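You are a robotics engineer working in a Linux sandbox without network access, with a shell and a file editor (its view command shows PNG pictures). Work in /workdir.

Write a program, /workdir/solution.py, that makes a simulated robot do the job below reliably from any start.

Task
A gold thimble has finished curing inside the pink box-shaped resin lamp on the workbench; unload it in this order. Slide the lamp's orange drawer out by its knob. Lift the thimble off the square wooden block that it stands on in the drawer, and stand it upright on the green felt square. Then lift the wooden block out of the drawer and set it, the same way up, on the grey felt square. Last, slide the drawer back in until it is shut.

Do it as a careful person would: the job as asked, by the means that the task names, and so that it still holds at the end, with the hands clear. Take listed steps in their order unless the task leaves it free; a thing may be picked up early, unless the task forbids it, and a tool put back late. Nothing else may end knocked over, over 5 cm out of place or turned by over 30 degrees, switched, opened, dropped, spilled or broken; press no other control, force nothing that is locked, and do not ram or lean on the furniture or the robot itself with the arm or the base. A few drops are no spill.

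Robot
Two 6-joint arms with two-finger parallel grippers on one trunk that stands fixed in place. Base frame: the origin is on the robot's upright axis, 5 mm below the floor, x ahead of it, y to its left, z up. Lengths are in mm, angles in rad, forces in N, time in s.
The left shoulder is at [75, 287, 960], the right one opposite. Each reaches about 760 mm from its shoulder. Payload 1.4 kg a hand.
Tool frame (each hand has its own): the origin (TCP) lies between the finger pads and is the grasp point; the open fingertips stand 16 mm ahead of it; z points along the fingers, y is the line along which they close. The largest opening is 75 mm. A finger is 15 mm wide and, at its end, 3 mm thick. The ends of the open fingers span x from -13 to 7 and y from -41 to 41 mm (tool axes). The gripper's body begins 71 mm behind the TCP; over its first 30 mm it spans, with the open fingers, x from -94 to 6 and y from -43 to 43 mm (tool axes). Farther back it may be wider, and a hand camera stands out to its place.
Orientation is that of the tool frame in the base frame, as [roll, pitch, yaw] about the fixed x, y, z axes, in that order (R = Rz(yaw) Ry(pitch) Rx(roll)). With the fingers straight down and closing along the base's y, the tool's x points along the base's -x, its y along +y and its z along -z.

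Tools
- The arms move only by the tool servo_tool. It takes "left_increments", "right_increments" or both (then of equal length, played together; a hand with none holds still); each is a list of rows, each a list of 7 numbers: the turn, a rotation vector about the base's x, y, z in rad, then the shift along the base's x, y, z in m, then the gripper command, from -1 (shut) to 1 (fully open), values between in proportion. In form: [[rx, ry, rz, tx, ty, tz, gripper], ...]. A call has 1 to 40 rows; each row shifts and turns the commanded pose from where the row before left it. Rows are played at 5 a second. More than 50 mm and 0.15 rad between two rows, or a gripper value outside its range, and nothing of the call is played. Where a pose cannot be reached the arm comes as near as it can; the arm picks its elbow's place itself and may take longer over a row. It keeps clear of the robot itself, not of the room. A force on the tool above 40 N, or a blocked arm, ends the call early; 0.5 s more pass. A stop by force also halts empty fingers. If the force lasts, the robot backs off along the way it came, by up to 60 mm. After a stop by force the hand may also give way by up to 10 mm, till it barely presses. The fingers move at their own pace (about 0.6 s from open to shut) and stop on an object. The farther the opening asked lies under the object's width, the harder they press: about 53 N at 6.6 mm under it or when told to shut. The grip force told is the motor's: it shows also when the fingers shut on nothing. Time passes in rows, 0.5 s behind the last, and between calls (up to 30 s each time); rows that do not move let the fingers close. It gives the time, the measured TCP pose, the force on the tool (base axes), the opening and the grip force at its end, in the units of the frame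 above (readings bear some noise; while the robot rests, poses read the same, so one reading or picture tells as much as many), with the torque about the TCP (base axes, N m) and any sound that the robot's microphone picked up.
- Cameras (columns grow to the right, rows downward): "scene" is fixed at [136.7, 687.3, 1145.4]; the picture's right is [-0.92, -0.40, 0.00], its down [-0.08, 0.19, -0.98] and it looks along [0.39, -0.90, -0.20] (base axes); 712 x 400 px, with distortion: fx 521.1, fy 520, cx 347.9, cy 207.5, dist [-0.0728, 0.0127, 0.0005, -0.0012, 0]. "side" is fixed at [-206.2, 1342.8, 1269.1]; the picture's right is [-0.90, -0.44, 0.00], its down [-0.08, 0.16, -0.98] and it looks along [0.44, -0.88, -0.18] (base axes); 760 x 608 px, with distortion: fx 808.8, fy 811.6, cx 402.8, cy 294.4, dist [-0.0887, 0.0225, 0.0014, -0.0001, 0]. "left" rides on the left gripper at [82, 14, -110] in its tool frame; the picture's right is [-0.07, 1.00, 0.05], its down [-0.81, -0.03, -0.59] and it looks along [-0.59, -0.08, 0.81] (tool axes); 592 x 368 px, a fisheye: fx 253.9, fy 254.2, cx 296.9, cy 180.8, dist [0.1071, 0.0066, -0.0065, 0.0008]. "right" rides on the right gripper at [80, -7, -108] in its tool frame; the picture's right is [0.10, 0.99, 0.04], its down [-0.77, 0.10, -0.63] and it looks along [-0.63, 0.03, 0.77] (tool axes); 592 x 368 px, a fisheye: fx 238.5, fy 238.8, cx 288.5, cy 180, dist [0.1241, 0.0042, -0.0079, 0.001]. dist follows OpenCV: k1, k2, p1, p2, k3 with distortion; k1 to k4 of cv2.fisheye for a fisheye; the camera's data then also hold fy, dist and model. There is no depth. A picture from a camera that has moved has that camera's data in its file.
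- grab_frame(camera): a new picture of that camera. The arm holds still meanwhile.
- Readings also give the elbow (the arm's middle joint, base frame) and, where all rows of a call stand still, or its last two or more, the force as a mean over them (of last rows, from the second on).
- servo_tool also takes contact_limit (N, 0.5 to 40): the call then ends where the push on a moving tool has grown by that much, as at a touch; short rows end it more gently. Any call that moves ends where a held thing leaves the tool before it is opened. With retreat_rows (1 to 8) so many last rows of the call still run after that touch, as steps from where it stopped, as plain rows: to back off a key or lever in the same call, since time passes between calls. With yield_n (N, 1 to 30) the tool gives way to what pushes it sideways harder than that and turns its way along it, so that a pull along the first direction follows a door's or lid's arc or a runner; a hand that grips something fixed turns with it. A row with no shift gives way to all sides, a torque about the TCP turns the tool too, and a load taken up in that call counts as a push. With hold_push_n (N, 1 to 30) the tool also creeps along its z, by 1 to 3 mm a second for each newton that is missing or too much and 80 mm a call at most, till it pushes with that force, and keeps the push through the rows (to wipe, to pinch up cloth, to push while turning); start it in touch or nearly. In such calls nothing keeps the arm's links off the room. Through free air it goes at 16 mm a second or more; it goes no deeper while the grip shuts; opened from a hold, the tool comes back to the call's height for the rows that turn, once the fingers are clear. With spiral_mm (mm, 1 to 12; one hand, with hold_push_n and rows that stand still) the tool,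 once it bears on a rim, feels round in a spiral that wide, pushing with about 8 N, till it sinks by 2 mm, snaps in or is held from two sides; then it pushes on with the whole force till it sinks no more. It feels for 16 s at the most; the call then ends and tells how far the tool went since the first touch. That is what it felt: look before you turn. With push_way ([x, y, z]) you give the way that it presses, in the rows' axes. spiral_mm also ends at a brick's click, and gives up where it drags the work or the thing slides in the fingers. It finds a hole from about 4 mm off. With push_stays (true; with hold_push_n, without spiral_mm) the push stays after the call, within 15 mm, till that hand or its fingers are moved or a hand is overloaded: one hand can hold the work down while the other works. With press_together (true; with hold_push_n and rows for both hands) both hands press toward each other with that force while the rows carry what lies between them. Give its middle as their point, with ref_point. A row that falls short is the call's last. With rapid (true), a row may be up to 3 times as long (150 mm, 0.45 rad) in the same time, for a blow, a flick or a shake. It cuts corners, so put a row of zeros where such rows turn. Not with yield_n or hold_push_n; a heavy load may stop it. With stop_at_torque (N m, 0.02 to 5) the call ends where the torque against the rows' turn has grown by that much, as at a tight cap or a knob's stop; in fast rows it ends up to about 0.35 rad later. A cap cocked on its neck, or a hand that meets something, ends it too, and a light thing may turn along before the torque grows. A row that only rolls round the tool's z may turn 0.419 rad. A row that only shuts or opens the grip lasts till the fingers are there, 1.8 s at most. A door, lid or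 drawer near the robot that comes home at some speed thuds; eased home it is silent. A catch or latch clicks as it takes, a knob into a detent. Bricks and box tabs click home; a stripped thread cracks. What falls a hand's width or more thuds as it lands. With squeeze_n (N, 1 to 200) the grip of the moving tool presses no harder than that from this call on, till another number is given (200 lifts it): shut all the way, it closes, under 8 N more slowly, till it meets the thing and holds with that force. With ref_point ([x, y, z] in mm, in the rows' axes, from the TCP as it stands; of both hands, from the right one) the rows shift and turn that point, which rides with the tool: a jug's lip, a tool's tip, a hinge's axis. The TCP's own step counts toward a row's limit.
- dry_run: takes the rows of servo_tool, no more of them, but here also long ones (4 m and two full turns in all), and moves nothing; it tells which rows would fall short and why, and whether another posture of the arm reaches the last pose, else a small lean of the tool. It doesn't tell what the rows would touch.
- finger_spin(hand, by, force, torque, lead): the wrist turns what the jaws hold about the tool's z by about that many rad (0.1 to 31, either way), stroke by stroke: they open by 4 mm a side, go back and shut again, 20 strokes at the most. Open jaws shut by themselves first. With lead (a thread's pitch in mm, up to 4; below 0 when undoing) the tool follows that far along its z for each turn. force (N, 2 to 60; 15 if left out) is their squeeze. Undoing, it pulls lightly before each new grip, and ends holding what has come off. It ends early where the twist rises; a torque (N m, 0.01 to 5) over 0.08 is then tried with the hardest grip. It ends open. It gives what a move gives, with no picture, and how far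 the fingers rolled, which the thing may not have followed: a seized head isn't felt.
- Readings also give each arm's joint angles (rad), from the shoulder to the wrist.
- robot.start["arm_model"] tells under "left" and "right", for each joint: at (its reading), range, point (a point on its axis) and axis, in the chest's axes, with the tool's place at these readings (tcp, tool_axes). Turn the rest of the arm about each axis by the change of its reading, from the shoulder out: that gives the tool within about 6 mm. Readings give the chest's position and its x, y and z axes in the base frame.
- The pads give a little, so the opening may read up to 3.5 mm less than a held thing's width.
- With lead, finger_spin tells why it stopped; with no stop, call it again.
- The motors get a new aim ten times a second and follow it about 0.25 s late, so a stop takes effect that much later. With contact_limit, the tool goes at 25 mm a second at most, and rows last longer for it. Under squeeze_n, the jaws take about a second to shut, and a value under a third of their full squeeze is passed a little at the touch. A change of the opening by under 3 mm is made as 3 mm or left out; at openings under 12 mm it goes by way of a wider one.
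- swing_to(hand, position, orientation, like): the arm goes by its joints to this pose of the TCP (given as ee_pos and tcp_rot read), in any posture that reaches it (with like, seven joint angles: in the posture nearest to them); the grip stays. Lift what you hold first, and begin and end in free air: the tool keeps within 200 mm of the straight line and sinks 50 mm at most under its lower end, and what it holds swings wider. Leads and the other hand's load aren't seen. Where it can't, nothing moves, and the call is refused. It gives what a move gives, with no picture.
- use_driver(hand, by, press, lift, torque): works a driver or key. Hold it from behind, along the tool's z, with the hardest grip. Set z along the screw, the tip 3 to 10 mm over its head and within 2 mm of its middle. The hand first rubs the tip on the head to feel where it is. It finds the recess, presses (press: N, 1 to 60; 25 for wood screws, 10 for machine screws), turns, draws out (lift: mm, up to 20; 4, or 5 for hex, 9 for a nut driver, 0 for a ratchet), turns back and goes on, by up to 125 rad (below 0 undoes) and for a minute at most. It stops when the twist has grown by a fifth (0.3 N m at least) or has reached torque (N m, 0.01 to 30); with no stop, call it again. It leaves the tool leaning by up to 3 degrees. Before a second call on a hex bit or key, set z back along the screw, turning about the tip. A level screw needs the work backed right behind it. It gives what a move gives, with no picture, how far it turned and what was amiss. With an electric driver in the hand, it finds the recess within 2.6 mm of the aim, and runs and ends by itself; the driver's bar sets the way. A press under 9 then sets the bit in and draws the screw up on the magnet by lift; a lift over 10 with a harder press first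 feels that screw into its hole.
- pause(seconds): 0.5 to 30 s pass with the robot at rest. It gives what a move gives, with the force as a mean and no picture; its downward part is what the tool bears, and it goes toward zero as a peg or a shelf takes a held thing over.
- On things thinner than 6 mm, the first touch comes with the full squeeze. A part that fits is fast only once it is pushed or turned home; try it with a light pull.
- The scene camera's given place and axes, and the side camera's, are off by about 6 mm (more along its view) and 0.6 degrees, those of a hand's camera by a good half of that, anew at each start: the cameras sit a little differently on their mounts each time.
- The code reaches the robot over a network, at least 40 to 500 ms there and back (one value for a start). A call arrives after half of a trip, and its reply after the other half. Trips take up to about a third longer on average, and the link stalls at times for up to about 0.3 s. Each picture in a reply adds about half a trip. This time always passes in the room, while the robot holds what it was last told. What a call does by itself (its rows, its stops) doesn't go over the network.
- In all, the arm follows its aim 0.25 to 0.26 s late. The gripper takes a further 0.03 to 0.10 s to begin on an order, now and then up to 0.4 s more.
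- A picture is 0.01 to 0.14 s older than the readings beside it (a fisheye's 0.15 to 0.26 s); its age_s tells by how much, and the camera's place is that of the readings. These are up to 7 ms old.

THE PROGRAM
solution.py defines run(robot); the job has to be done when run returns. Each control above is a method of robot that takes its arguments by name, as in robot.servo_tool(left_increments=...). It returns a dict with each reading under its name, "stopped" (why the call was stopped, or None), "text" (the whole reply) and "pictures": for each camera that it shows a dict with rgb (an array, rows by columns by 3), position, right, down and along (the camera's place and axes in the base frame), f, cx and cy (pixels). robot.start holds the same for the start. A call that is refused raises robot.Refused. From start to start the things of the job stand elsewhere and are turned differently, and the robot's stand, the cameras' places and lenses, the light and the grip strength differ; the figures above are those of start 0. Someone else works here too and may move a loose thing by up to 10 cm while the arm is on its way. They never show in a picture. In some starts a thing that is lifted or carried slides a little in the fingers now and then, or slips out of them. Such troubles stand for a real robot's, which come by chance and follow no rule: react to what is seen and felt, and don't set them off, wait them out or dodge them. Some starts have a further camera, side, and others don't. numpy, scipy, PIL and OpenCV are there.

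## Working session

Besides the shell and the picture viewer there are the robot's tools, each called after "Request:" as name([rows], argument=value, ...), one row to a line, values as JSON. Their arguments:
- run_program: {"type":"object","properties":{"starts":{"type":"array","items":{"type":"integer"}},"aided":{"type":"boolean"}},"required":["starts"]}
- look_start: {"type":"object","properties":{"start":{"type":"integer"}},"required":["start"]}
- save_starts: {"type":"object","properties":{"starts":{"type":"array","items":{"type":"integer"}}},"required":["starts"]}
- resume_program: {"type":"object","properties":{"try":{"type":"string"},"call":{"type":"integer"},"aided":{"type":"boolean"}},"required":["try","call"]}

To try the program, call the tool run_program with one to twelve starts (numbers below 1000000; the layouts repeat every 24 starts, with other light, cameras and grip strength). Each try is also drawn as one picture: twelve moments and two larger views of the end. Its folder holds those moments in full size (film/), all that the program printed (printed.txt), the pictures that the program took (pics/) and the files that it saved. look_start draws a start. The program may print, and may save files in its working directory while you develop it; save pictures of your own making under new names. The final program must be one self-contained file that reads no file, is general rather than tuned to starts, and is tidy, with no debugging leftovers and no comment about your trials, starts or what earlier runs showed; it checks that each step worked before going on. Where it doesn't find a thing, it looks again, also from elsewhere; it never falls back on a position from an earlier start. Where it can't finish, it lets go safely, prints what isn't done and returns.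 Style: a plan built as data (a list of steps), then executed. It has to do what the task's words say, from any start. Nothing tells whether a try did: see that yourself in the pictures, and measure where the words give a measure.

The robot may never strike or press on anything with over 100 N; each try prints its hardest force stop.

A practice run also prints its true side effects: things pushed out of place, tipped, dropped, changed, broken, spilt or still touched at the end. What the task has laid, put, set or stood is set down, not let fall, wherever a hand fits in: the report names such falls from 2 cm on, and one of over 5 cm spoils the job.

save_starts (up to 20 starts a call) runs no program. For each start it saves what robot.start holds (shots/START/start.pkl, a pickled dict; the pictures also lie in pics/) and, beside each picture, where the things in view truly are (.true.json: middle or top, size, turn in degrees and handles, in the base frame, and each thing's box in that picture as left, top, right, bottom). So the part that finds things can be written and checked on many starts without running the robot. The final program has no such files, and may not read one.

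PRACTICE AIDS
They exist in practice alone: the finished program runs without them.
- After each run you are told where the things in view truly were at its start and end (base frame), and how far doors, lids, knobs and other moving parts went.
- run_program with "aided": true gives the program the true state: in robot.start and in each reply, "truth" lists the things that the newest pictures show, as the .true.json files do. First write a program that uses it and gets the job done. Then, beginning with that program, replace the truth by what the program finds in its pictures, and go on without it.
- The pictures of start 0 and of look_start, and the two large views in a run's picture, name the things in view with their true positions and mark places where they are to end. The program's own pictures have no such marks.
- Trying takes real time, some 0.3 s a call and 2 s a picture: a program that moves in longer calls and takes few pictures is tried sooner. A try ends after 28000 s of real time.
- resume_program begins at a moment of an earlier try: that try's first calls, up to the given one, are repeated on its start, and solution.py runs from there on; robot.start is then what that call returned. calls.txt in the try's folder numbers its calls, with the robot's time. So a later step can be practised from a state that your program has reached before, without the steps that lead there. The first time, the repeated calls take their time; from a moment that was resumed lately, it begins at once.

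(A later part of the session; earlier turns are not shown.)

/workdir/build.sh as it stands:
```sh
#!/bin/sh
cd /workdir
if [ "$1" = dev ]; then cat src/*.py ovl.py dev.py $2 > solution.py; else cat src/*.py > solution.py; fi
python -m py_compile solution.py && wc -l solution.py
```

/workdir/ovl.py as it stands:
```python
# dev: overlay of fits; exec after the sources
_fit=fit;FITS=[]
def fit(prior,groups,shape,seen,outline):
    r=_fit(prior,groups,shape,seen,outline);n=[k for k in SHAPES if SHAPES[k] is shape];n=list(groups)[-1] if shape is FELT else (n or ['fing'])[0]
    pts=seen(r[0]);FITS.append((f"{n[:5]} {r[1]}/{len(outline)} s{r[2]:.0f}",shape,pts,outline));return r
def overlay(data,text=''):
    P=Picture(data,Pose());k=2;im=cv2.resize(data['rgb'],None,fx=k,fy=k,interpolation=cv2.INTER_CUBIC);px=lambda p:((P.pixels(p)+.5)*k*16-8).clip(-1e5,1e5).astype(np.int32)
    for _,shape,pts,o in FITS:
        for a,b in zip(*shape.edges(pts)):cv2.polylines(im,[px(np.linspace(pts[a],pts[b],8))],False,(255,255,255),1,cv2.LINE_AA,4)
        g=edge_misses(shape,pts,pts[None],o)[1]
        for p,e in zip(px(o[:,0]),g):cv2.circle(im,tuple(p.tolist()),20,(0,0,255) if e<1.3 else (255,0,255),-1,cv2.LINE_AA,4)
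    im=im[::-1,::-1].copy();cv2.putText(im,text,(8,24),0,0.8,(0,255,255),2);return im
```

```bash
cd /workdir && cat src/50_plan.py
```

```text
# ---------------------------------------------------------------- choosing hand poses

FELTS = {"thimble": "green felt", "block": "grey felt"}
# For each thing: the opening to come with, the grip in N, and the widths at which the fingers may stop on it.
GRIPS = {
    "thimble": dict(opening=40, squeeze=20, widths=(7, 25)),
    "block": dict(opening=WIDE_OPEN, squeeze=30, widths=(43, 56)),
    "knob": dict(opening=40, squeeze=35, widths=(16, 25)),
}
HALF_OUT, JUST_OUT, FULLY_OUT = 50, 88, 100
ALOFT = 82    # height over the bench at which a carried thing clears the drawer's front
# Boxes to keep out of, each with the frame that it is given in, and the points that have to keep out of them.
KNOB_ROOM = (KNOB - (6, 32, 14), KNOB + (20, 32, 10))
LEFT_OF_LAMP, RIGHT_OF_LAMP = ([-45, 170, 0], [200, 400, 150]), ([-10, -400, 0], [200, -125, 70])
SOLIDS = [("lamp", HOUSING), ("lamp", LEFT_OF_LAMP), ("lamp", RIGHT_OF_LAMP), ("bench", BENCH),
          ("drawer", FRONT_PLATE), ("drawer", KNOB_ROOM), ("drawer", TRAY),
          ("thimble", ([-9, -9, 0], [9, 9, 23])), ("block", BLOCK)]
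HULLS = {"thimble": lathe([(10, 2), (9, 10), (7, 20)], 12),
         "block": np.mgrid[-25:26:10, -25:26:10, 2:25:22].reshape(3, -1).T}
FINGER_END = np.linspace([(-7, 0, 15), (6, 0, 16)], [(-7, 2.6, 15), (6, 2.6, 16)], 3, axis=1)
FINGER_ROOT = np.linspace([(-85, 0, -66), (6, 0, -66)], [(-85, 20, -66), (6, 22, -66)], 3, axis=1)
FINGER_SKIN = np.linspace(np.linspace(*FINGER_END, 7), np.linspace(*FINGER_ROOT, 7), 14).reshape(-1, 3)
GRIPPER_BODY = np.mgrid[-94:7:20, -43:44:43, -101:-70:30].reshape(3, -1).T
CAMERA_RADIUS = 20
CLUTTER_HEIGHT = 9
TOO_COSTLY = 400


def tightness(room):
    return 2 * (6 - room).clip(0) ** 2


class Solids:
    """Boxes to keep clear of: the known things, the fingers' room at the knob, and the bench beside the lamp."""

    def __init__(self, scene):
        self.boxes = [(name, scene.pose(name).inverse(), low, high) for name, (low, high) in SOLIDS]
        self.bench = scene.belief["bench"][0]

    def room(self, points, shifts, apart):
        """For each shift of a set of points, its distance to the nearest solid except those named."""
        nearest = np.full(len(shifts), np.inf)
        for name, inverse, low, high in self.boxes:
            if name not in apart:
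                local = inverse @ (shifts[:, None] + points)
                outside = np.maximum(low - local, local - high)
                distances = np.linalg.norm(outside.clip(0), axis=2) + outside.max(2).clip(max=0)
                nearest = np.minimum(nearest, distances.min(1))
        return nearest

    def crowding(self, arm, pose, opening, apart, shifts=np.zeros((1, 3))):
        """For each shift of a hand, the cost of its fingers, body and camera coming near to other things."""
        finger, camera = FINGER_SKIN + Y * opening / 2, pose @ [arm.camera_place]
        rooms = [self.room(pose @ np.vstack([finger, finger * (1, -1, 1)]), shifts, apart + ["bench"]),
                 self.room(pose @ GRIPPER_BODY, shifts, apart) - 7,
                 self.room(camera, shifts, apart) - CAMERA_RADIUS,
                 (camera + shifts)[:, 2] - self.bench - CLUTTER_HEIGHT - CAMERA_RADIUS]
        return sum(map(tightness, rooms))


def cheapest(options, weigh):
    """The outcome of the best of (cost, ...) options; `weigh` gives an option's further cost and its outcome."""
    least, best = TOO_COSTLY, None
    for cost, *option in sorted(options, key=lambda entry: entry[0]):
        if cost < least:
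            further, outcome = weigh(*option)
            if cost + further < least:
                least, best = cost + further, outcome
    if best is None:
        raise Failed("no hand can get there")
    return best


def strain(scene, arm, *poses):
    """A cost that rules out poses which an arm does not reach with ease."""
    return TOO_COSTLY * any(scene.joints_for(arm, pose, elbow_bend=0.52) is None for pose in poses)


def bearing(arm, position):
    return heading(position - arm.shoulder)


def fingertips_at(position, axes):
    return Pose(position - axes @ FINGERTIP, axes)


def stand_off(pose, back, up):
    """A hand's pose drawn back and up, without moving along the line on which the fingers close."""
    ahead = unit(np.cross(pose.axes[:, 1], Z))
    return pose.moved(np.cross(ahead, pose.axes[:, 1]) * up - ahead * back)


def plan_opening(scene, names):
    """How far the drawer may stay out without being in the way of these things on their felts."""
    opening = FULLY_OUT
    for name, (low, high) in product(names, (FRONT_PLATE, KNOB_ROOM)):
        ahead, aside, _ = scene.relative(FELTS[name], "lamp").position
        radius = HULLS[name][:, 0].max() - 2
        if abs(aside) < high[1] + radius:
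            opening = min(opening, low[0] - ahead - radius)
    return max(opening, JUST_OUT)


def plan_rest(scene, arm):
    """Where, in the lamp's frame, the steadying hand rests: on the front left of the top, far from the start key."""
    lamp, spot = scene.pose("lamp"), np.array([55, 40, HOUSING[1][2]])
    yaw = min(-28, bearing(arm, lamp @ spot) - heading(lamp.axes[:, 0]))

    def weigh(rest):
        return strain(scene, arm, lamp @ rest, lamp @ rest.moved(Z * 20)), rest

    return cheapest([(pitch, fingertips_at(spot, hand_axes(pitch, yaw))) for pitch in range(42, 88, 3)], weigh)


def knob_holds():
    """Ways to take the knob, rolled away from the steadying hand, as (cost, hand pose in the drawer's frame)."""
    for pitch, roll, yaw in product(range(37, 78, 3), (28, 36, 46), range(-16, 25, 8)):
        axes = turn(Z * yaw * DEG) @ turn(X * roll * DEG) @ hand_axes(pitch, 0)
        yield abs(pitch - 46) + abs(roll - 36) / 3 + abs(yaw), Pose(KNOB - 6 * axes[:, 2], axes)


def plan_knob_grasp(scene, arm, opening, present):
    """The grasp with which to slide the drawer to an opening; the present one, if there is one and it will do."""
    lamp, solids = scene.pose("lamp"), Solids(scene)
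    stroke = -np.outer(np.linspace(min(scene.slide, opening) - 6, max(scene.slide, opening), 8), lamp.axes[:, 0])
    apart = ["drawer"] + [name for name in scene.carrier if scene.carrier[name] == "drawer"]

    def weigh(grasp):
        crowded = solids.crowding(arm, lamp @ grasp, GRIPS["knob"]["opening"], apart, stroke).max()
        return crowded + strain(scene, arm, lamp @ grasp.moved(X * 10)), grasp

    return cheapest([*knob_holds(), *[(-15, present)] * bool(present)], weigh)


def holds(name, thing, straight):
    """Ways to take a thing, as (cost, hand pose), for an arm that comes from this direction."""
    if name == "block":
        facing = heading(thing.axes[:, 0])
        for quarter, skew, short, pitch in product(range(4), (0, 6, 12), (0, 5, 10), range(18, 64, 3)):
            swing = (facing + 90 * quarter - straight + 180) % 360 - 180
            yaw = straight + swing - skew * np.sign(swing)
            tips = thing.position + turn(Z * yaw * DEG) @ (4 - short, 0, 12)
            if abs(swing) < 70:
                yield abs(pitch - 36) + skew + short / 2 + abs(swing) / 10, fingertips_at(tips, hand_axes(pitch, yaw))
    elif not lying(thing):
        for swing, pitch in product(range(-45, 46, 15), range(18, 64, 3)):
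            tips = thing.position + turn(Z * (straight + swing) * DEG) @ ((pitch - 43) / 4, 0, 4.5)
            yield abs(pitch - 36) + abs(swing) / 5, fingertips_at(tips, hand_axes(pitch, straight + swing))
    else:
        for sense, roll, pitch in product((1, -1), (0, -16, 16), range(-36, 57, 4)):
            axes = turn(thing.axes[:, 2] * roll * DEG) @ hand_axes(pitch, heading(sense * thing.axes[:, 2]))
            depth = (7 - 6.5 * abs(np.sin(pitch * DEG))) / np.cos(pitch * DEG)
            too_flat = abs(pitch + sense * LYING_TILT - 8) - 42
            cost = too_flat if too_flat < 30 else 60 + abs(pitch - 30) / 4
            yield cost + abs(roll), Pose(thing @ (Z * 12) + axes[:, 2] * (depth - FINGERTIP[2]), axes)


def plan_grasp(scene, name):
    """The arm and its grasp, in the thing's frame, with which a thing can be taken to its felt."""
    thing, target, solids = scene.pose(name), scene.pose(FELTS[name]).position, Solids(scene)
    apart = [name] + ["block"] * bool(thing.position[2] > scene.pose("block").position[2] + 20)

    def weigh(arm, grasp):
        cost = (strain(scene, arm, grasp, grasp.moved(Z * 40))
                or solids.crowding(arm, grasp, GRIPS[name]["opening"], apart)[0])
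        return cost, (arm, thing.inverse() @ grasp)

    arms = [arm for arm in scene.arms.values()
            if not strain(scene, arm, fingertips_at(target + Z * 30, hand_axes(52, bearing(arm, target))))]
    return cheapest([(cost + np.linalg.norm(target - arm.shoulder) / 20, arm, grasp) for arm in arms
                     for cost, grasp in holds(name, thing, bearing(arm, thing.position))], weigh)


def plan_set_down(scene, arm, name, opening, may_swing):
    """The hand's pose that stands the held thing as near to its felt's middle as the drawer allows.

    A thimble that was taken lying and cannot be turned upright is laid down so that the next grasp can do it.
    """
    top, solids = scene.pose(FELTS[name]) @ (Z * PATCH[1][2]), Solids(scene)
    grasp = scene.relative(arm.name, name)
    straight = bearing(arm, top) - heading(np.cross(grasp.axes[:, 1], Z))
    shifts = lathe([(radius, 0) for radius in range(0, 31, 3)], 16)[15:]

    def weigh(swing, lean):
        axes = turn(Z * (straight + swing) * DEG) @ turn(grasp.axes[:, 1] * lean * DEG)
        stand = Pose(top + Z * 9 * abs(np.sin(lean * DEG)) - 10 * axes[:, 2] * (X + Y), axes)
        if strain(scene, arm, stand @ grasp, stand.moved(Z * 30) @ grasp):
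            return TOO_COSTLY, None
        costs = (np.linalg.norm(shifts, axis=1) + solids.crowding(arm, stand @ grasp, opening, [name], shifts)
                 + tightness(solids.room(stand @ HULLS[name], shifts, [name, "bench"])))
        still_to_do = (100 + 40 * axes[:, 2] @ unit(top - arm.shoulder)) * (abs(lean) == LYING_TILT)
        return costs.min() + still_to_do, stand.moved(shifts[costs.argmin()]) @ grasp

    leans = [*range(-30, 31, 5), LYING_TILT, -LYING_TILT] if name == "thimble" else [0, 5, 10]
    present = (heading(np.cross(scene.pose(arm.name).axes[:, 1], Z)) - bearing(arm, top) + 180) % 360 - 180
    return cheapest([(abs(swing) / 10 + (swing / 30) ** 2 + abs(lean), swing, lean)
                     for swing, lean in product(range(-135, 136, 15) if may_swing else [present], leans)], weigh)


def plan_route(scene, arm, name, goal):
    """Hand poses that take the held thing up to a goal no higher than need be: round the drawer's front, or over it.

    Where there is little room at the goal, they end above it.
    """
    start, solids, lamp = scene.pose(arm.name), Solids(scene), scene.pose("lamp")
    held = scene.relative(name, arm.name)

    def height(pose):
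        return (pose @ held @ SHAPES[name].points)[:, 2].min() - solids.bench

    def aloft(pose):
        return pose.moved(Z * (ALOFT - height(pose)))

    def clear(pose):
        return (solids.room(pose @ held @ HULLS[name], np.zeros((1, 3)), [name])[0] > 11
                and solids.crowding(arm, pose, arm.read("grip_width"), [name])[0] < 10)

    routes = [[goal]]
    if height(start) < FRONT_PLATE[1][2]:
        outward = lamp.axes[:, 1] * np.sign((lamp.inverse() @ goal.position)[1])
        routes += [[start.moved(outward * aside - lamp.axes[:, 0] * back) for back in backs] + [goal.moved(outward * 8)]
                   for aside, backs in product((118, 130, 110), ((8,), (8, 70)))]
    routes += [[aloft(start), aloft(start.toward(goal, share)), goal] for share in (0.6, 0.8)]
    return next((route for route in routes if all(map(clear, path([start, *route], 12)[1:]))),
                [aloft(start), aloft(goal)])
```

```bash
cd /workdir && cat src/60_job.py; cat drop5.py dev.py
```

```text
# ---------------------------------------------------------------- the steps

# Places for the left hand to look from, mirrored for the right: position, pitch, yaw.
LOOKOUTS = [((380, 240, 1050), 30, -35), ((400, 200, 1050), 45, -20), ((330, 170, 1050), 18, -10)]
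OUT_OF_THE_WAY = ((370, 390, 1050), 25, 10)
SAFE_HEIGHT, VIEW_HEIGHT = 135, 170    # over the bench: of the hands, of a searching camera
STEADY_FORCE = 18                      # N
BENDING = [0.5, 1, 1, 3, 2, 1]         # degrees by which a load may put the joints off their readings
LIFT = 34                              # mm by which a thing is raised off its place
SHUT = 1.5                             # mm of opening under which the drawer counts as shut
ATTEMPTS = 6


class Job:
    """The steps of the job. Each checks its outcome and raises Failed if it did not come about."""

    def __init__(self, robot):
        readings = dict(robot.start)
        self.left, self.right = Arm(robot, "left", readings), Arm(robot, "right", readings)
        self.scene = Scene(robot, {"left": self.left, "right": self.right})
        self.rested_at, self.taken_at = None, {}

    # moving

    def hand(self, arm):
        return self.scene.pose(arm.name)

    def joints_near(self, arm, goal):
        """Joint readings for a pose, with the fingers raised as far as it takes to reach there."""
        hinge = unit(np.cross(goal.position - arm.shoulder, Z))
        for lean in range(0, 51, 2):
            leaning = Pose(goal.position, turn(hinge * lean * DEG) @ goal.axes)
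            joints = self.scene.joints_for(arm, leaning, elbow_bend=0.42)
            if joints is not None:
                return joints
        raise Failed(f"the {arm.name} hand cannot reach there")

    def go(self, arm, *goals, stride=25):
        arm.move([self.joints_near(arm, goal) for goal in goals], stride)

    def settle(self, arm, goal):
        """Go the last millimetres, and again if the joints stick short of the pose or slip past it."""
        self.go(arm, goal, stride=4)
        for beyond in (0, 6):
            miss = goal.position - self.hand(arm).position
            if np.linalg.norm(miss) > 3:
                self.go(arm, goal.moved(miss.clip(-beyond, beyond)), stride=4)

    def park(self, arm, place=LOOKOUTS[0]):
        """Raise a hand clear of everything and take it to one of its waiting places."""
        (x, y, z), pitch, yaw = place
        start, goal = self.hand(arm), Pose((x, y * arm.side, z), hand_axes(pitch, yaw * arm.side))
        rise = max(0, self.scene.belief["bench"][0] + SAFE_HEIGHT - start.position[2])
        if arm.name not in self.scene.carrier.values():
            arm.asked_opening = WIDE_OPEN
        self.go(arm, start.moved(Z * rise - X * rise / 4), goal, stride=30)
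        arm.trim(self.joints_near(arm, goal))

    def approach(self, arm, name, goal, standoffs):
        """Come up to a pose in a thing's frame, looking again from each stand-off (back, up)."""
        scene = self.scene
        for back, up in standoffs:
            for _ in range(3):
                aim = scene.pose(name) @ goal
                self.go(arm, stand_off(aim, back, up), stride=20)
                self.see(arm, name, "drawer", "lamp", FELTS.get(name))
                if name in FELTS and name not in scene.found:
                    raise Failed(f"the {name} has not been seen yet")
                if np.linalg.norm((scene.pose(name) @ goal).position - aim.position) < 25:
                    break
                if (back, up) != standoffs[0]:
                    raise Failed(f"the {name} has moved")
        aim, start = scene.pose(name) @ goal, self.hand(arm)
        self.go(arm, aim.toward(start, min(0.5, 8 / np.linalg.norm(aim.position - start.position))), stride=7)
        scene.look(arm)
        if np.linalg.norm((scene.pose(name) @ goal).position - self.hand(arm).position) > 20:
            raise Failed(f"the hand did not get to the {name}")
        self.settle(arm, scene.pose(name) @ goal)

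    def holding(self, arm, name):
        low, high = GRIPS[name]["widths"]
        return low < arm.read("grip_width") < high

    def check_hold(self, arm, name):
        if not self.holding(arm, name):
            raise Failed(f"the {name} is not between the fingers")

    def close_on(self, arm, name):
        arm.grip(0, squeeze_n=GRIPS[name]["squeeze"])
        if abs(arm.read("grip_width") - NEST_RIM_WIDTH) < 5:
            arm.grip(WIDE_OPEN)
            self.settle(arm, self.hand(arm).moved(Z * 8))
            arm.grip(0)
        self.check_hold(arm, name)

    # looking

    def see(self, arm, *names):
        """Take a picture, which has to show at least one of these things."""
        if self.scene.look(arm).sighted.isdisjoint(names):
            raise Failed(f"the {names[0]} is not to be seen")

    def survey(self, *needed):
        """Look from the free hands, from one place after another, till these things have been seen."""
        missing = set(needed)
        for lookout in LOOKOUTS:
            for arm in (self.left, self.right):
                if arm.name not in self.scene.carrier.values():
                    self.park(arm, lookout)
                    missing -= self.scene.look(arm).sighted
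                    if lookout is not LOOKOUTS[0]:
                        self.park(arm)
            if not missing:
                return
        raise Failed("not found: " + ", ".join(sorted(missing)))

    def nearer_arm(self, spot):
        return min(self.scene.arms.values(), key=lambda arm: np.linalg.norm(spot - arm.shoulder))

    def look_down(self, arm, spot, swing):
        """Look at a spot from as low over it as there is room for the hand and a clear view for its camera."""
        scene, solids, outward = self.scene, Solids(self.scene), (spot - arm.shoulder) * (X + Y)
        foot = arm.shoulder * (X + Y) + unit(outward) * np.clip(np.linalg.norm(outward) - 20, 280, 560)
        axes = hand_axes(15, heading(outward) + swing)
        for height in solids.bench + np.arange(90, 170, 10):
            pose = scene.pose(arm.name, joints=self.joints_near(arm, Pose(foot + Z * height, axes)))
            crowded = solids.crowding(arm, pose.moved(-10 * Z), 100, [])[0]
            if not crowded and (pose @ arm.camera_place)[2] > solids.bench + VIEW_HEIGHT:
                break
        self.go(arm, pose)
        return scene.look(arm)

    def examine(self, name, spot):
        """Look round a spot from three sides; if the thing shows from all of them, note how it lies."""
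        scene, arm, votes = self.scene, self.nearer_arm(spot), []
        for swing, radius in ((0, 50), (-40, 15), (40, 15)):
            scores, poses = zip(*self.look_down(arm, spot, swing).guesses(name, spot, radius))
            if max(scores) < 0.75 * CLEARLY_SEEN[name]:
                break
            votes.append(scores)
            spot = poses[np.argmax(scores)].position
        self.park(arm)
        if len(votes) < 3 or np.mean(votes, 0).max() < CLEARLY_SEEN[name]:
            return False
        pose = poses[np.mean(votes, 0).argmax()]
        scene.put(name, scene.landing(name, pose.position, -Z, 0)[1], pose, [5, 5, 2, 2, 2, 10])
        scene.found.add(name)
        scene.lost.discard(name)
        return True

    def search(self, name):
        """Find a lost thing: where it was last, or else wherever the lookouts show something like it."""
        self.scene.lost.add(name)
        last = self.scene.pose(name).position
        if self.examine(name, last):
            return
        for lookout, arm in product(LOOKOUTS, (self.left, self.right)):
            self.park(arm, lookout)
            score, pose = max(self.scene.look(arm).guesses(name, last, 130), key=lambda guess: guess[0])
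            self.park(arm)
            if score > 0.75 * CLEARLY_SEEN[name] and self.examine(name, pose.position):
                return
        raise Failed(f"the {name} is not to be found")

    # the drawer

    def steady_lamp(self):
        """Hold the lamp down with the left hand, since it stands loose."""
        scene, arm = self.scene, self.left
        arm.asked_opening = 0
        self.approach(arm, "lamp", plan_rest(scene, arm), [(80, 45), (10, 16)])
        height = arm.pose().position[2]
        arm.press(-Z * 2)
        if arm.pose().position[2] < height - 12:
            raise Failed("the hand does not rest on the lamp")
        arm.press(-Z * STEADY_FORCE)
        scene.loosen("left joints", BENDING)
        scene.look(arm)
        self.rested_at = scene.relative(arm.name, "lamp").position

    def take_knob(self, opening, present):
        """Get a grasp on the knob that suits the way to this opening."""
        arm, grasp = self.right, plan_knob_grasp(self.scene, self.right, opening, present)
        if grasp is not present:
            if present:
                self.let_go(arm)
            arm.asked_opening = GRIPS["knob"]["opening"]
            self.approach(arm, "drawer", grasp, [(60, 60), (22, 22)])
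            self.close_on(arm, "knob")
        return grasp

    def stroke(self, length, stride):
        """Draw the held knob out by about this much; gives how far the drawer is seen to have gone."""
        scene, arm = self.scene, self.right
        slide, hand, lamp = scene.slide, self.hand(arm), scene.pose("lamp")
        arm.play([arm.command.moved(-length * lamp.axes[:, 0])], stride)
        drawn = (hand.position - self.hand(arm).position) @ lamp.axes[:, 0]
        scene.belief = scene.belief.reset("slide", slide + drawn, abs(drawn) / 2 + 1)
        scene.loosen("lamp", [abs(drawn) / 2, 3, 2])
        self.see(arm, "drawer")
        scene.look(self.left)
        self.check_hold(arm, "knob")
        if np.linalg.norm(scene.relative(self.left.name, "lamp").position - self.rested_at) > 20:
            raise Failed("the lamp goes along with the drawer")
        return np.sign(length) * (scene.slide - slide)

    def slide_to(self, opening):
        """Slide the drawer to an opening, or to its outer stop if that comes a little sooner."""
        sense = np.sign(opening - self.scene.slide)
        for longest in [25] + [40] * 9:
            way = sense * (opening - self.scene.slide)
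            if way < 2:
                return
            gone = self.stroke(sense * np.clip(way if way < 22 else way - 10, 4, longest), stride=6)
            if sense > 0 and self.scene.slide > opening - (12 if gone < 2 else 3):
                return
        raise Failed("the drawer does not slide")

    def ease_home(self):
        """Push the drawer in, slowly at the end, till it goes no farther."""
        self.slide_to(min(6, self.scene.slide))
        for _ in range(4):
            gone = self.stroke(-4 - max(self.scene.slide, 0), stride=0.6)
            if self.scene.slide < -0.5 or gone < 0.7 and self.scene.slide < SHUT:
                return

    def slide_drawer(self, *openings):
        """Take the knob and slide the drawer to these openings while the other hand steadies the lamp."""
        scene, arm, grasp = self.scene, self.right, None
        self.steady_lamp()
        for opening in openings:
            grasp = self.take_knob(opening, grasp)
            if opening > 0:
                self.slide_to(opening)
            else:
                self.ease_home()
        self.let_go(arm)
        self.park(arm)
        self.let_go(self.left)
        scene.loosen("slide", 4)
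        scene.loosen("lamp", [4, 3, 1])
        scene.look(self.left)
        self.park(self.left)
        scene.look(self.left)

    def open_drawer(self):
        self.slide_drawer(FULLY_OUT, plan_opening(self.scene, FELTS))
        if self.scene.slide < JUST_OUT - 6:
            raise Failed("the drawer is not out")

    def shut_drawer(self):
        self.slide_drawer(min(HALF_OUT, self.scene.slide), 0)
        if self.scene.slide > SHUT:
            raise Failed("the drawer is not shut")

    # the thimble and the block

    def pick(self, name):
        """Grasp a thing and lift it. For one that lies on its side, the fingertips go right down to its support."""
        scene = self.scene
        arm, grasp = plan_grasp(scene, name)
        self.park(self.right if arm is self.left else self.left, OUT_OF_THE_WAY)
        arm.asked_opening = GRIPS[name]["opening"]
        height = (scene.pose(name) @ grasp).position[2] - scene.belief["bench"][0]
        self.go(arm, stand_off(scene.pose(name) @ grasp, 40, SAFE_HEIGHT + 10 - height))
        try:
            self.approach(arm, name, grasp, [(40, 75), (10, 36)])
            if lying(scene.pose(name)):
                self.go(arm, self.hand(arm).moved(-Z * 5), stride=2)
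            self.close_on(arm, name)
        except Failed:
            scene.lost.add(name)
            raise
        scene.put(name, arm.name, scene.pose(name), [2, 2, 2, 4, 4, 4])
        self.taken_at[name] = self.hand(arm)
        self.go(arm, self.hand(arm).moved(Z * LIFT), stride=10)
        self.check_hold(arm, name)
        scene.look(arm)

    def place(self, name):
        """Carry the held thing to its felt, set it down there and draw the hand back."""
        scene, felt = self.scene, FELTS[name]
        arm = scene.arms[scene.carrier[name]]
        opening = min(WIDE_OPEN, arm.read("grip_width") + 14)
        for up, from_afar in ((LIFT + 4, True), (25, False), (-3, False)):
            aim, goal = scene.pose(felt).position, plan_set_down(scene, arm, name, opening, from_afar).moved(Z * up)
            if from_afar:
                self.go(arm, *plan_route(scene, arm, name, goal), stride=14)
            else:
                self.go(arm, goal, stride=6)
            self.check_hold(arm, name)
            if felt not in scene.look(arm).sighted and up > 0:
                self.survey(felt)
            if np.linalg.norm(scene.pose(felt).position - aim) > 15:
                raise Failed(f"the {felt} has moved")
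        arm.grip(opening)
        pose = scene.pose(name)
        scene.put(name, "bench", Pose(pose.position, turn(Z * heading(pose.axes[:, 0]) * DEG)), [4, 4, 2, 2, 2, 4])
        self.go(arm, self.hand(arm).moved(Z * 40 - X * 8), stride=8)
        if not (scene.look(arm).shows_upright(name) and self.on_felt(name)):
            scene.lost.add(name)
        self.park(arm)
        scene.look(arm)

    def on_felt(self, name):
        pose = self.scene.relative(name, FELTS[name])
        return abs(pose.position[:2]).max() < 32 and pose.position[2] < 14 and pose.axes[2, 2] > np.cos(15 * DEG)

    def transfer(self, name):
        """Take a thing from wherever it is to its felt."""
        scene = self.scene
        if name in scene.lost:
            self.search(name)
        if scene.carrier[name] not in scene.arms:
            opening = plan_opening(scene, [name])
            if scene.slide > opening + 6 or scene.carrier[name] == "drawer" and scene.slide < JUST_OUT - 8:
                self.slide_drawer(opening)
            self.pick(name)
        self.place(name)
        if name in scene.lost:
            self.search(name)
        if not self.on_felt(name):
            raise Failed(f"the {name} does not stand on the {FELTS[name]}")

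    def centre(self, name):
        """If the open drawer kept a thing off its felt's middle, push the drawer half in and move the thing there."""
        scene = self.scene
        if name in scene.lost or np.linalg.norm(scene.relative(name, FELTS[name]).position - Z * PATCH[1][2]) > 15:
            if scene.slide > HALF_OUT + 10:
                self.slide_drawer(HALF_OUT)
            self.transfer(name)

    def confirm(self, name):
        """See that a thing still stands on its felt, and put it back if not."""
        scene = self.scene
        if scene.carrier[name] not in scene.arms:
            arm = self.nearer_arm(scene.pose(name).position)
            upright = self.look_down(arm, scene.pose(name).position, 0).shows_upright(name)
            self.park(arm)
            if not (upright and self.on_felt(name)):
                self.search(name)
        if not self.on_felt(name):
            self.transfer(name)

    def confirm_way_up(self):
        """See that the block's top, which bears stains of resin, is still its top."""
        scene = self.scene
        arm = self.nearer_arm(scene.pose("block").position)
        view = self.look_down(arm, scene.pose("block").position, 0)
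        self.park(arm)
        top = view.camera(scene.belief).inverse() @ scene.pose("block") @ Pose(Z * BLOCK[1][2])
        if "block" not in view.sighted or not view.picture.stained(top):
            raise Failed("the block's stained face is not seen on top")

    # after trouble

    def let_go(self, arm):
        """Take a hand off whatever it presses on or grips."""
        if arm.resting_joints is not None:
            arm.press(np.zeros(3))
            self.scene.loosen(f"{arm.name} joints", BENDING)
        elif arm.asked_opening == 0:
            arm.grip(arm.read("grip_width") + 19)
        self.go(arm, stand_off(self.hand(arm), 15, 35), stride=10)

    def withdraw(self, arm, keep):
        """Get a hand clear. What it still holds is kept aloft, or else put back where it was taken."""
        scene = self.scene
        for name in [name for name in scene.carrier if scene.carrier[name] == arm.name]:
            arm.grip(0)
            if self.holding(arm, name):
                rise = scene.belief["bench"][0] + ALOFT - scene.pose(name).position[2]
                self.go(arm, self.hand(arm).moved(Z * rise), stride=10)
                if keep:
                    return
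                self.go(arm, self.taken_at[name].moved(Z * 70), self.taken_at[name], stride=8)
            scene.put(name, "bench", scene.pose(name), 1)
            scene.lost.add(name)
        if self.hand(arm).position[2] < scene.belief["bench"][0] + SAFE_HEIGHT:
            self.let_go(arm)
        self.park(arm)
        scene.loosen("slide", 5)
        scene.look(arm)


PLAN = [
    ("find the lamp and the felts", Job.survey, ("drawer", "green felt", "grey felt")),
    ("slide the drawer out", Job.open_drawer, ()),
    ("stand the thimble on the green felt", Job.transfer, ("thimble",)),
    ("set the block on the grey felt", Job.transfer, ("block",)),
    ("see that the block does not overhang its felt", Job.centre, ("block",)),
    ("slide the drawer shut", Job.shut_drawer, ()),
    ("see that the thimble still stands on its felt", Job.confirm, ("thimble",)),
    ("see that the block is still on its felt", Job.confirm, ("block",)),
    ("see that the block is the same way up", Job.confirm_way_up, ()),
]


def succeeds(robot, words, step, *arguments):
    try:
        step(*arguments)
    except (Failed, robot.Refused) as trouble:
        print(f"Trouble with '{words}': {trouble}")
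        return False
    return True


def run(robot):
    job = Job(robot)
    for index, (words, step, arguments) in enumerate(PLAN):
        for attempt in range(1, ATTEMPTS + 1):
            if succeeds(robot, words, step, job, *arguments):
                print(f"Done: {words}")
                break
            for arm in (job.right, job.left):
                succeeds(robot, f"get the {arm.name} hand clear", job.withdraw, arm, attempt < ATTEMPTS)
        else:
            print("Not done: " + "; ".join(entry[0] for entry in PLAN[index:]))
            return
# let the thimble go somewhere on its real route (dev only)
DROPS={'thimble':[1]}
_place=Job.place
def place(J,name):
    if DROPS.get(name):
        DROPS[name].pop();S=J.scene;arm=S.arms[S.carrier[name]];rg=np.random.default_rng(int(arm.readings['time']*10))
        P=path([J.hand(arm),*plan_route(S,arm,name,plan_set_down(S,arm,name,30,True).moved(Z*38))],13);k=int(rg.uniform(0.15,1)*len(P))+1
        J.go(arm,*P[1:k+1],stride=14);arm.grip(arm.read('grip_width')+6)
        raise Failed('DROPPED ON PURPOSE %d/%d'%(k,len(P)))
    _place(J,name)
Job.place=place

# ---- dev harness: logs every call, prints estimates against the truth
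import pickle,traceback,sys
np.set_printoptions(linewidth=250,suppress=True,precision=1)
REPLAY=0;CALLS=[];LOOKS=[];TR={}
class Spy:
    def __init__(s,r):s.r=r;s.start=r.start;s.Refused=r.Refused
    def servo_tool(s,**k):
        o=s.r.servo_tool(**k);CALLS.append(('servo',k,{a:b for a,b in o.items() if a!='pictures'}))
        ex={a:b for a,b in o.items() if a not in s.start and 'allow a turn' not in a and 'mean force' not in a and 'stops so' not in a}
        if ex or o['stopped']:print('   !!',o['stopped'],{a:b for a,b in ex.items() if 'stopped' not in a})
        return o
    def grab_frame(s,**k):
        o=s.r.grab_frame(**k);CALLS.append(('grab',k,dict(o)))
        for t in o.get('truth',[]):TR[t['name']]=t
        return o
_look=Scene.look
def look(S,arm,*a,**k):
    FITS.clear();h0=S.pose(arm.name).inverse();b={n:h0@S.pose(n).position for n in SHAPES};GS.clear();V=_look(S,arm,*a,**k);seen=V.sighted;CAMS.append((V.camera(S.belief).position,V.camera(S.belief).axes,{n:(S.pose(n).position,S.pose(n).axes) for n in list(SHAPES)+["bench"]},dict(S.carrier),S.belief["thimble size"]));h=S.pose(arm.name).inverse();o=CALLS[-1][2];T={t['name']:t for t in o.get('truth',[])}
    LOOKS.append((arm.name,o['pictures'][arm.name],[(f[0],f[1].parts,f[1].senses,f[2],f[3]) for f in FITS]))
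    print(f'  L{len(LOOKS)-1}',arm.name[0],'|',', '.join(f[0] for f in FITS),*GS,'| jump',*[f"{n[:5]} {np.linalg.norm(h@S.pose(n).position-b[n]):.1f}" for n in sorted(seen)],'| slide %.1f'%S.slide,'lamp',S.belief['lamp'])
    tr=T.get('resin lamp tray')
    if tr:
        u=-unit(np.array(tr['axis']));print('       true slide',tr['now'],'lamp',(np.array(tr['handles'][0])+u*tr['now']),'%.1f'%heading(u),*[f"{n[-5:]} {T[n]['centre'][:2]} z{T[n]['foot_top_z'][0]-TR.setdefault('z',tr['handles'][0][2]-35):.0f} t{T[n]['tilt']}" for n in('thimble','printing block') if n in T])
    for n in('thimble','block'):
        t=T.get(n if n=='thimble' else 'printing block')
        if S.carrier[n]!='drawer' and (n in seen or S.carrier[n]==arm.name):
            p=S.pose(n);print('       est',n,S.carrier[n],p.position-Z*S.belief['bench'],'tilt %.0f'%(np.arccos(min(1,p.axes[2,2]))/DEG),'true',t and (t['centre'][:2],t['foot_top_z'][0]-TR['z'],t['tilt']))
    return V
GS=[];CAMS=[];_bg=View.block_guess
def bg(V,*a):
    r=_bg(V,*a);GS.append("B%.2f"%r[0]);return r
View.block_guess=bg
_gs=View.guesses
def gs(V,*a):
    r=_gs(V,*a);i=np.argmax([g[0] for g in r]);print("    guess",a[0],i,"%.2f up %.2f"%(r[i][0],r[0][0]),r[i][1] and r[i][1].position-Z*V.scene.belief["bench"]);return r
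View.guesses=gs
Scene.look=look
_move=Arm.move
def move(A,goals,*a,**k):
    r=_move(A,goals,*a,**k);g=A.chain.pose(goals[-1]);p=A.pose()
    print('  go',A.name[0],'t%.0f'%A.readings['time'],g.position.round(),'pitch %.0f yaw %.0f'%(np.arccos(-g.axes[2,2])/DEG,heading(g.axes[:,2])),'err',p.position-g.position,turn_between(g.axes,p.axes)/DEG,'F',A.read('ft_force'),'w',A.read('grip_width'));return r
Arm.move=move
_press=Arm.press
def press(A,f,*a,**k):
    p=A.pose();r=_press(A,f,*a,**k);print('  press',A.name[0],f,'moved',A.pose().position-p.position,turn_between(p.axes,A.pose().axes)/DEG,'F',A.read('ft_force'));return r
Arm.press=press
_grip=Arm.grip
def grip(A,*a,**k):
    p=A.pose();r=_grip(A,*a,**k);print('  grip',A.name[0],a,r,A.read('finger_force'),'moved',A.pose().position-p.position);return r
Arm.grip=grip
_run=run
def run(robot):
    out=sys.stdout
    if not REPLAY:sys.stdout=open('dev.txt','w')
    try:_run(Spy(robot))
    except Exception:print('EXC',[(f.name,f.lineno) for f in traceback.extract_tb(sys.exc_info()[2])][2:],sys.exc_info()[1])
    finally:
        if not REPLAY:pickle.dump((CALLS,LOOKS,dict(robot.start,cams=CAMS)),open('log.pkl','wb'));sys.stdout.close();sys.stdout=out
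```

```bash
cd /workdir && ./build.sh && awk 'length>120' solution.py | wc -l && grep -n -i -E "pickle|open\(|truth|DROP|debug" solution.py; rm -rf src_035 && cp -r src src_035 && md5sum solution.py
```

```text
1433 solution.py
0
a33aa0c83647a56c6400ea461068b7dd  solution.py
```

Request:
run_program(starts=[3006,3007,3008,3009,3010,3011,3012,3013,3014,3015,3016,3017])

```text
start 3006: the program ran to its end; ended at 184 s after 144 calls; force stops 0; side effects: none; picture: runs/035_start3006/film.png
truly, at the start (base frame, mm): resin lamp tray middle [706.0, 33.0, 869.0], slid to 0.0 (shut 0.0, open 105.0); thimble middle [711.0, 33.0, 899.0], turned -87.0 degrees; felt patch middle [431.0, -229.0, 853.0], turned -12.0 degrees; printing block middle [711.0, 33.0, 875.0], turned -87.0 degrees; felt patch middle [522.0, 219.0, 853.0], turned -90.0 degrees; resin pendant middle [419.0, 41.0, 854.0], turned -94.0 degrees; resin pendant middle [423.0, -29.0, 854.0], turned -76.0 degrees; felt flower middle [409.0, 246.0, 853.0], turned -83.0 degrees; wooden tag middle [394.0, 387.0, 853.0], turned -140.0 degrees; chipboard tag middle [499.0, -408.0, 852.0], turned -120.0 degrees; tape cassette middle [600.0, -305.0, 858.0], turned -105.0 degrees; label printer text key middle [682.0, -154.0, 902.0], slid to -0.0 (shut 0.0, open 3.0); glue gun dock power switch middle [631.0, 219.0, 875.0], turned to -10.0 degrees (shut -10.0, open 10.0); label printer print key middle [685.0, -224.0, 902.0], slid to -0.0 (shut 0.0, open 3.0); rubber stamp middle [572.0, -436.0, 885.0], turned -102.0 degrees; resin lamp start key middle [704.0, -17.0, 942.0], slid to -0.0 (shut 0.0, open 3.0)
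truly, at the end (base frame, mm): resin lamp tray middle [706.0, 33.0, 869.0], slid to 0.0 (shut 0.0, open 105.0); thimble middle [433.0, -229.0, 867.0], turned -107.0 degrees; felt patch middle [431.0, -229.0, 853.0], turned -12.0 degrees; printing block middle [518.0, 224.0, 868.0], turned -99.0 degrees; felt patch middle [522.0, 219.0, 853.0], turned -90.0 degrees; felt flower middle [409.0, 246.0, 853.0], turned -83.0 degrees; wooden tag middle [394.0, 387.0, 853.0], turned -140.0 degrees; resin pendant middle [419.0, 41.0, 854.0], turned -94.0 degrees; chipboard tag middle [499.0, -408.0, 852.0], turned -120.0 degrees; resin pendant middle [423.0, -29.0, 854.0], turned -76.0 degrees; tape cassette middle [600.0, -305.0, 858.0], turned -105.0 degrees; glue gun dock power switch middle [631.0, 219.0, 875.0], turned to -10.0 degrees (shut -10.0, open 10.0); glue gun trigger middle [679.0, 252.0, 950.0], slid to -0.0 (shut 0.0, open 9.0); rubber stamp middle [572.0, -436.0, 885.0], turned -102.0 degrees; label printer print key middle [685.0, -224.0, 902.0], slid to -0.0 (shut 0.0, open 3.0); glue gun middle [704.0, 253.0, 939.0], turned -87.0 degrees
truly, parts that move: resin lamp tray slides from 0 (shut) to 105 (open) mm: 0 at the start, 0 to 104 on the way, 0 at the end; label printer text key slides from 0 (shut) to 3 (open) mm: -0 at the start, -0 to -0 on the way, -0 at the end; glue gun dock power switch turns from -10 (shut) to 10 (open) degrees: -10 at the start, -10 to -10 on the way, -10 at the end; label printer print key slides from 0 (shut) to 3 (open) mm: -0 at the start, -0 to -0 on the way, -0 at the end; resin lamp start key slides from 0 (shut) to 3 (open) mm: -0 at the start, -0 to -0 on the way, -0 at the end; glue gun trigger slides from 0 (shut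) to 9 (open) mm: -0 at the start, -0 to -0 on the way, -0 at the end; embosser crank turns from 0 (shut) to 1080 (open) degrees: 0 at the start, 0 to 0 on the way, 0 at the end; embosser roller turns from 0 (shut) to 360 (open) degrees: 0 at the start, 0 to 0 on the way, 0 at the end
Done: find the lamp and the felts
Done: slide the drawer out
Done: stand the thimble on the green felt
Done: set the block on the grey felt
Done: see that the block does not overhang its felt
Done: slide the drawer shut
Done: see that the thimble still stands on its felt
Done: see that the block is still on its felt
Done: see that the block is the same way up

start 3007: the program ran to its end; ended at 225 s after 143 calls; force stops 0; side effects: none; picture: runs/035_start3007/film.png
truly, at the start (base frame, mm): resin lamp tray middle [724.0, 45.0, 873.0], slid to 0.0 (shut 0.0, open 105.0); thimble middle [730.0, 45.0, 903.0], turned -89.0 degrees; felt patch middle [451.0, -162.0, 857.0], turned -108.0 degrees; printing block middle [730.0, 45.0, 879.0], turned -89.0 degrees; felt patch middle [508.0, 184.0, 857.0], turned 177.0 degrees; felt flower middle [443.0, 260.0, 856.0], turned -88.0 degrees; resin pendant middle [447.0, 65.0, 857.0], turned -125.0 degrees; wooden tag middle [429.0, 304.0, 856.0], turned -83.0 degrees; resin pendant middle [460.0, -3.0, 857.0], turned -137.0 degrees; chipboard tag middle [463.0, -413.0, 855.0], turned -100.0 degrees; tape cassette middle [587.0, -283.0, 862.0], turned -115.0 degrees; glue gun dock power switch middle [657.0, 234.0, 878.0], turned to -10.0 degrees (shut -10.0, open 10.0); glue gun trigger middle [707.0, 264.0, 953.0], slid to -0.0 (shut 0.0, open 9.0)
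truly, at the end (base frame, mm): resin lamp tray middle [724.0, 44.0, 873.0], slid to 0.2 (shut 0.0, open 105.0); thimble middle [451.0, -163.0, 871.0], turned -100.0 degrees; felt patch middle [451.0, -162.0, 857.0], turned -108.0 degrees; printing block middle [509.0, 185.0, 871.0], turned -104.0 degrees; felt patch middle [508.0, 184.0, 857.0], turned 177.0 degrees; felt flower middle [443.0, 260.0, 856.0], turned -88.0 degrees; wooden tag middle [429.0, 304.0, 856.0], turned -83.0 degrees; resin pendant middle [447.0, 65.0, 857.0], turned -125.0 degrees; chipboard tag middle [463.0, -413.0, 855.0], turned -100.0 degrees; tape cassette middle [587.0, -283.0, 862.0], turned -115.0 degrees; resin pendant middle [460.0, -3.0, 857.0], turned -137.0 degrees; rubber stamp middle [573.0, -428.0, 889.0], turned -141.0 degrees; glue gun dock power switch middle [657.0, 234.0, 878.0], turned to -10.0 degrees (shut -10.0, open 10.0); glue gun trigger middle [707.0, 264.0, 953.0], slid to -0.0 (shut 0.0, open 9.0); label printer print key middle [693.0, -211.0, 905.0], slid to -0.0 (shut 0.0, open 3.0); label printer text key middle [692.0, -141.0, 905.0], slid to -0.0 (shut 0.0, open 3.0)
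truly, parts that move: resin lamp tray slides from 0 (shut) to 105 (open) mm: 0 at the start, 0 to 99.9 on the way, 0.2 at the end; glue gun dock power switch turns from -10 (shut) to 10 (open) degrees: -10 at the start, -10 to -10 on the way, -10 at the end; glue gun trigger slides from 0 (shut) to 9 (open) mm: -0 at the start, -0 to -0 on the way, -0 at the end; resin lamp start key slides from 0 (shut) to 3 (open) mm: -0 at the start, -0 to -0 on the way, -0 at the end; label printer print key slides from 0 (shut) to 3 (open) mm: -0 at the start, -0 to -0 on the way, -0 at the end; label printer text key slides from 0 (shut) to 3 (open) mm: -0 at the start, -0 to -0 on the way, -0 at the end; embosser crank turns from 0 (shut) to 1080 (open) degrees: 0 at the start, 0 to 0 on the way, 0 at the end
Done: find the lamp and the felts
Done: slide the drawer out
Done: stand the thimble on the green felt
Done: set the block on the grey felt
Done: see that the block does not overhang its felt
Done: slide the drawer shut
Done: see that the thimble still stands on its felt
Done: see that the block is still on its felt
Done: see that the block is the same way up

start 3008: the program ran to its end; ended at 190 s after 142 calls; force stops 0; side effects: none; picture: runs/035_start3008/film.png
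truly, at the start (base frame, mm): resin lamp tray middle [715.0, 20.0, 885.0], slid to 0.0 (shut 0.0, open 105.0); thimble middle [721.0, 21.0, 915.0], turned -84.0 degrees; felt patch middle [472.0, -150.0, 869.0], turned 79.0 degrees; printing block middle [721.0, 21.0, 891.0], turned -84.0 degrees; felt patch middle [510.0, 247.0, 869.0], turned -102.0 degrees; felt flower middle [414.0, 205.0, 869.0], turned -85.0 degrees; chipboard tag middle [493.0, -400.0, 868.0], turned -26.0 degrees; resin pendant middle [432.0, 22.0, 870.0], turned -111.0 degrees; tape cassette middle [571.0, -367.0, 874.0], turned -116.0 degrees; wooden tag middle [410.0, 363.0, 869.0], turned -86.0 degrees; resin pendant middle [448.0, -44.0, 870.0], turned -30.0 degrees; glue gun dock power switch middle [631.0, 202.0, 891.0], turned to -10.0 degrees (shut -10.0, open 10.0); rubber stamp middle [678.0, -373.0, 901.0], turned -103.0 degrees; sign board middle [536.0, -602.0, 872.0], turned -84.0 degrees; glue gun trigger middle [677.0, 237.0, 966.0], slid to -0.0 (shut 0.0, open 9.0); label printer print key middle [708.0, -237.0, 918.0], slid to -0.0 (shut 0.0, open 3.0)
truly, at the end (base frame, mm): resin lamp tray middle [715.0, 21.0, 885.0], slid to 0.0 (shut 0.0, open 105.0); thimble middle [470.0, -149.0, 884.0], turned -92.0 degrees; felt patch middle [472.0, -150.0, 869.0], turned 79.0 degrees; printing block middle [513.0, 248.0, 884.0], turned -99.0 degrees; felt patch middle [510.0, 247.0, 869.0], turned -102.0 degrees; felt flower middle [414.0, 205.0, 869.0], turned -85.0 degrees; wooden tag middle [410.0, 363.0, 869.0], turned -86.0 degrees; chipboard tag middle [493.0, -400.0, 868.0], turned -26.0 degrees; resin pendant middle [448.0, -44.0, 870.0], turned -30.0 degrees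; resin pendant middle [432.0, 22.0, 870.0], turned -111.0 degrees; tape cassette middle [571.0, -367.0, 874.0], turned -116.0 degrees; glue gun dock power switch middle [631.0, 202.0, 891.0], turned to -10.0 degrees (shut -10.0, open 10.0); glue gun trigger middle [677.0, 237.0, 966.0], slid to -0.0 (shut 0.0, open 9.0); glue gun middle [702.0, 240.0, 955.0], turned -84.0 degrees; glue gun dock middle [673.0, 237.0, 886.0], turned -84.0 degrees; label printer text key middle [700.0, -168.0, 918.0], slid to -0.0 (shut 0.0, open 3.0)
truly, parts that move: resin lamp tray slides from 0 (shut) to 105 (open) mm: 0 at the start, 0 to 100.1 on the way, 0 at the end; glue gun dock power switch turns from -10 (shut) to 10 (open) degrees: -10 at the start, -10 to -10 on the way, -10 at the end; glue gun trigger slides from 0 (shut) to 9 (open) mm: -0 at the start, -0 to -0 on the way, -0 at the end; label printer print key slides from 0 (shut) to 3 (open) mm: -0 at the start, -0 to -0 on the way, -0 at the end; label printer text key slides from 0 (shut) to 3 (open) mm: -0 at the start, -0 to -0 on the way, -0 at the end; resin lamp start key slides from 0 (shut) to 3 (open) mm: -0 at the start, -0 to -0 on the way, -0 at the end; embosser crank turns from 0 (shut) to 1080 (open) degrees: 0 at the start, 0 to 0 on the way, 0 at the end; embosser roller turns from 0 (shut) to 360 (open) degrees: 0 at the start, 0 to 0 on the way, 0 at the end
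Done: find the lamp and the felts
Done: slide the drawer out
Done: stand the thimble on the green felt
Done: set the block on the grey felt
Done: see that the block does not overhang its felt
Done: slide the drawer shut
Done: see that the thimble still stands on its felt
Done: see that the block is still on its felt
Done: see that the block is the same way up

start 3009: the program ran to its end; ended at 228 s after 150 calls; force stops 0; side effects: none; picture: runs/035_start3009/film.png
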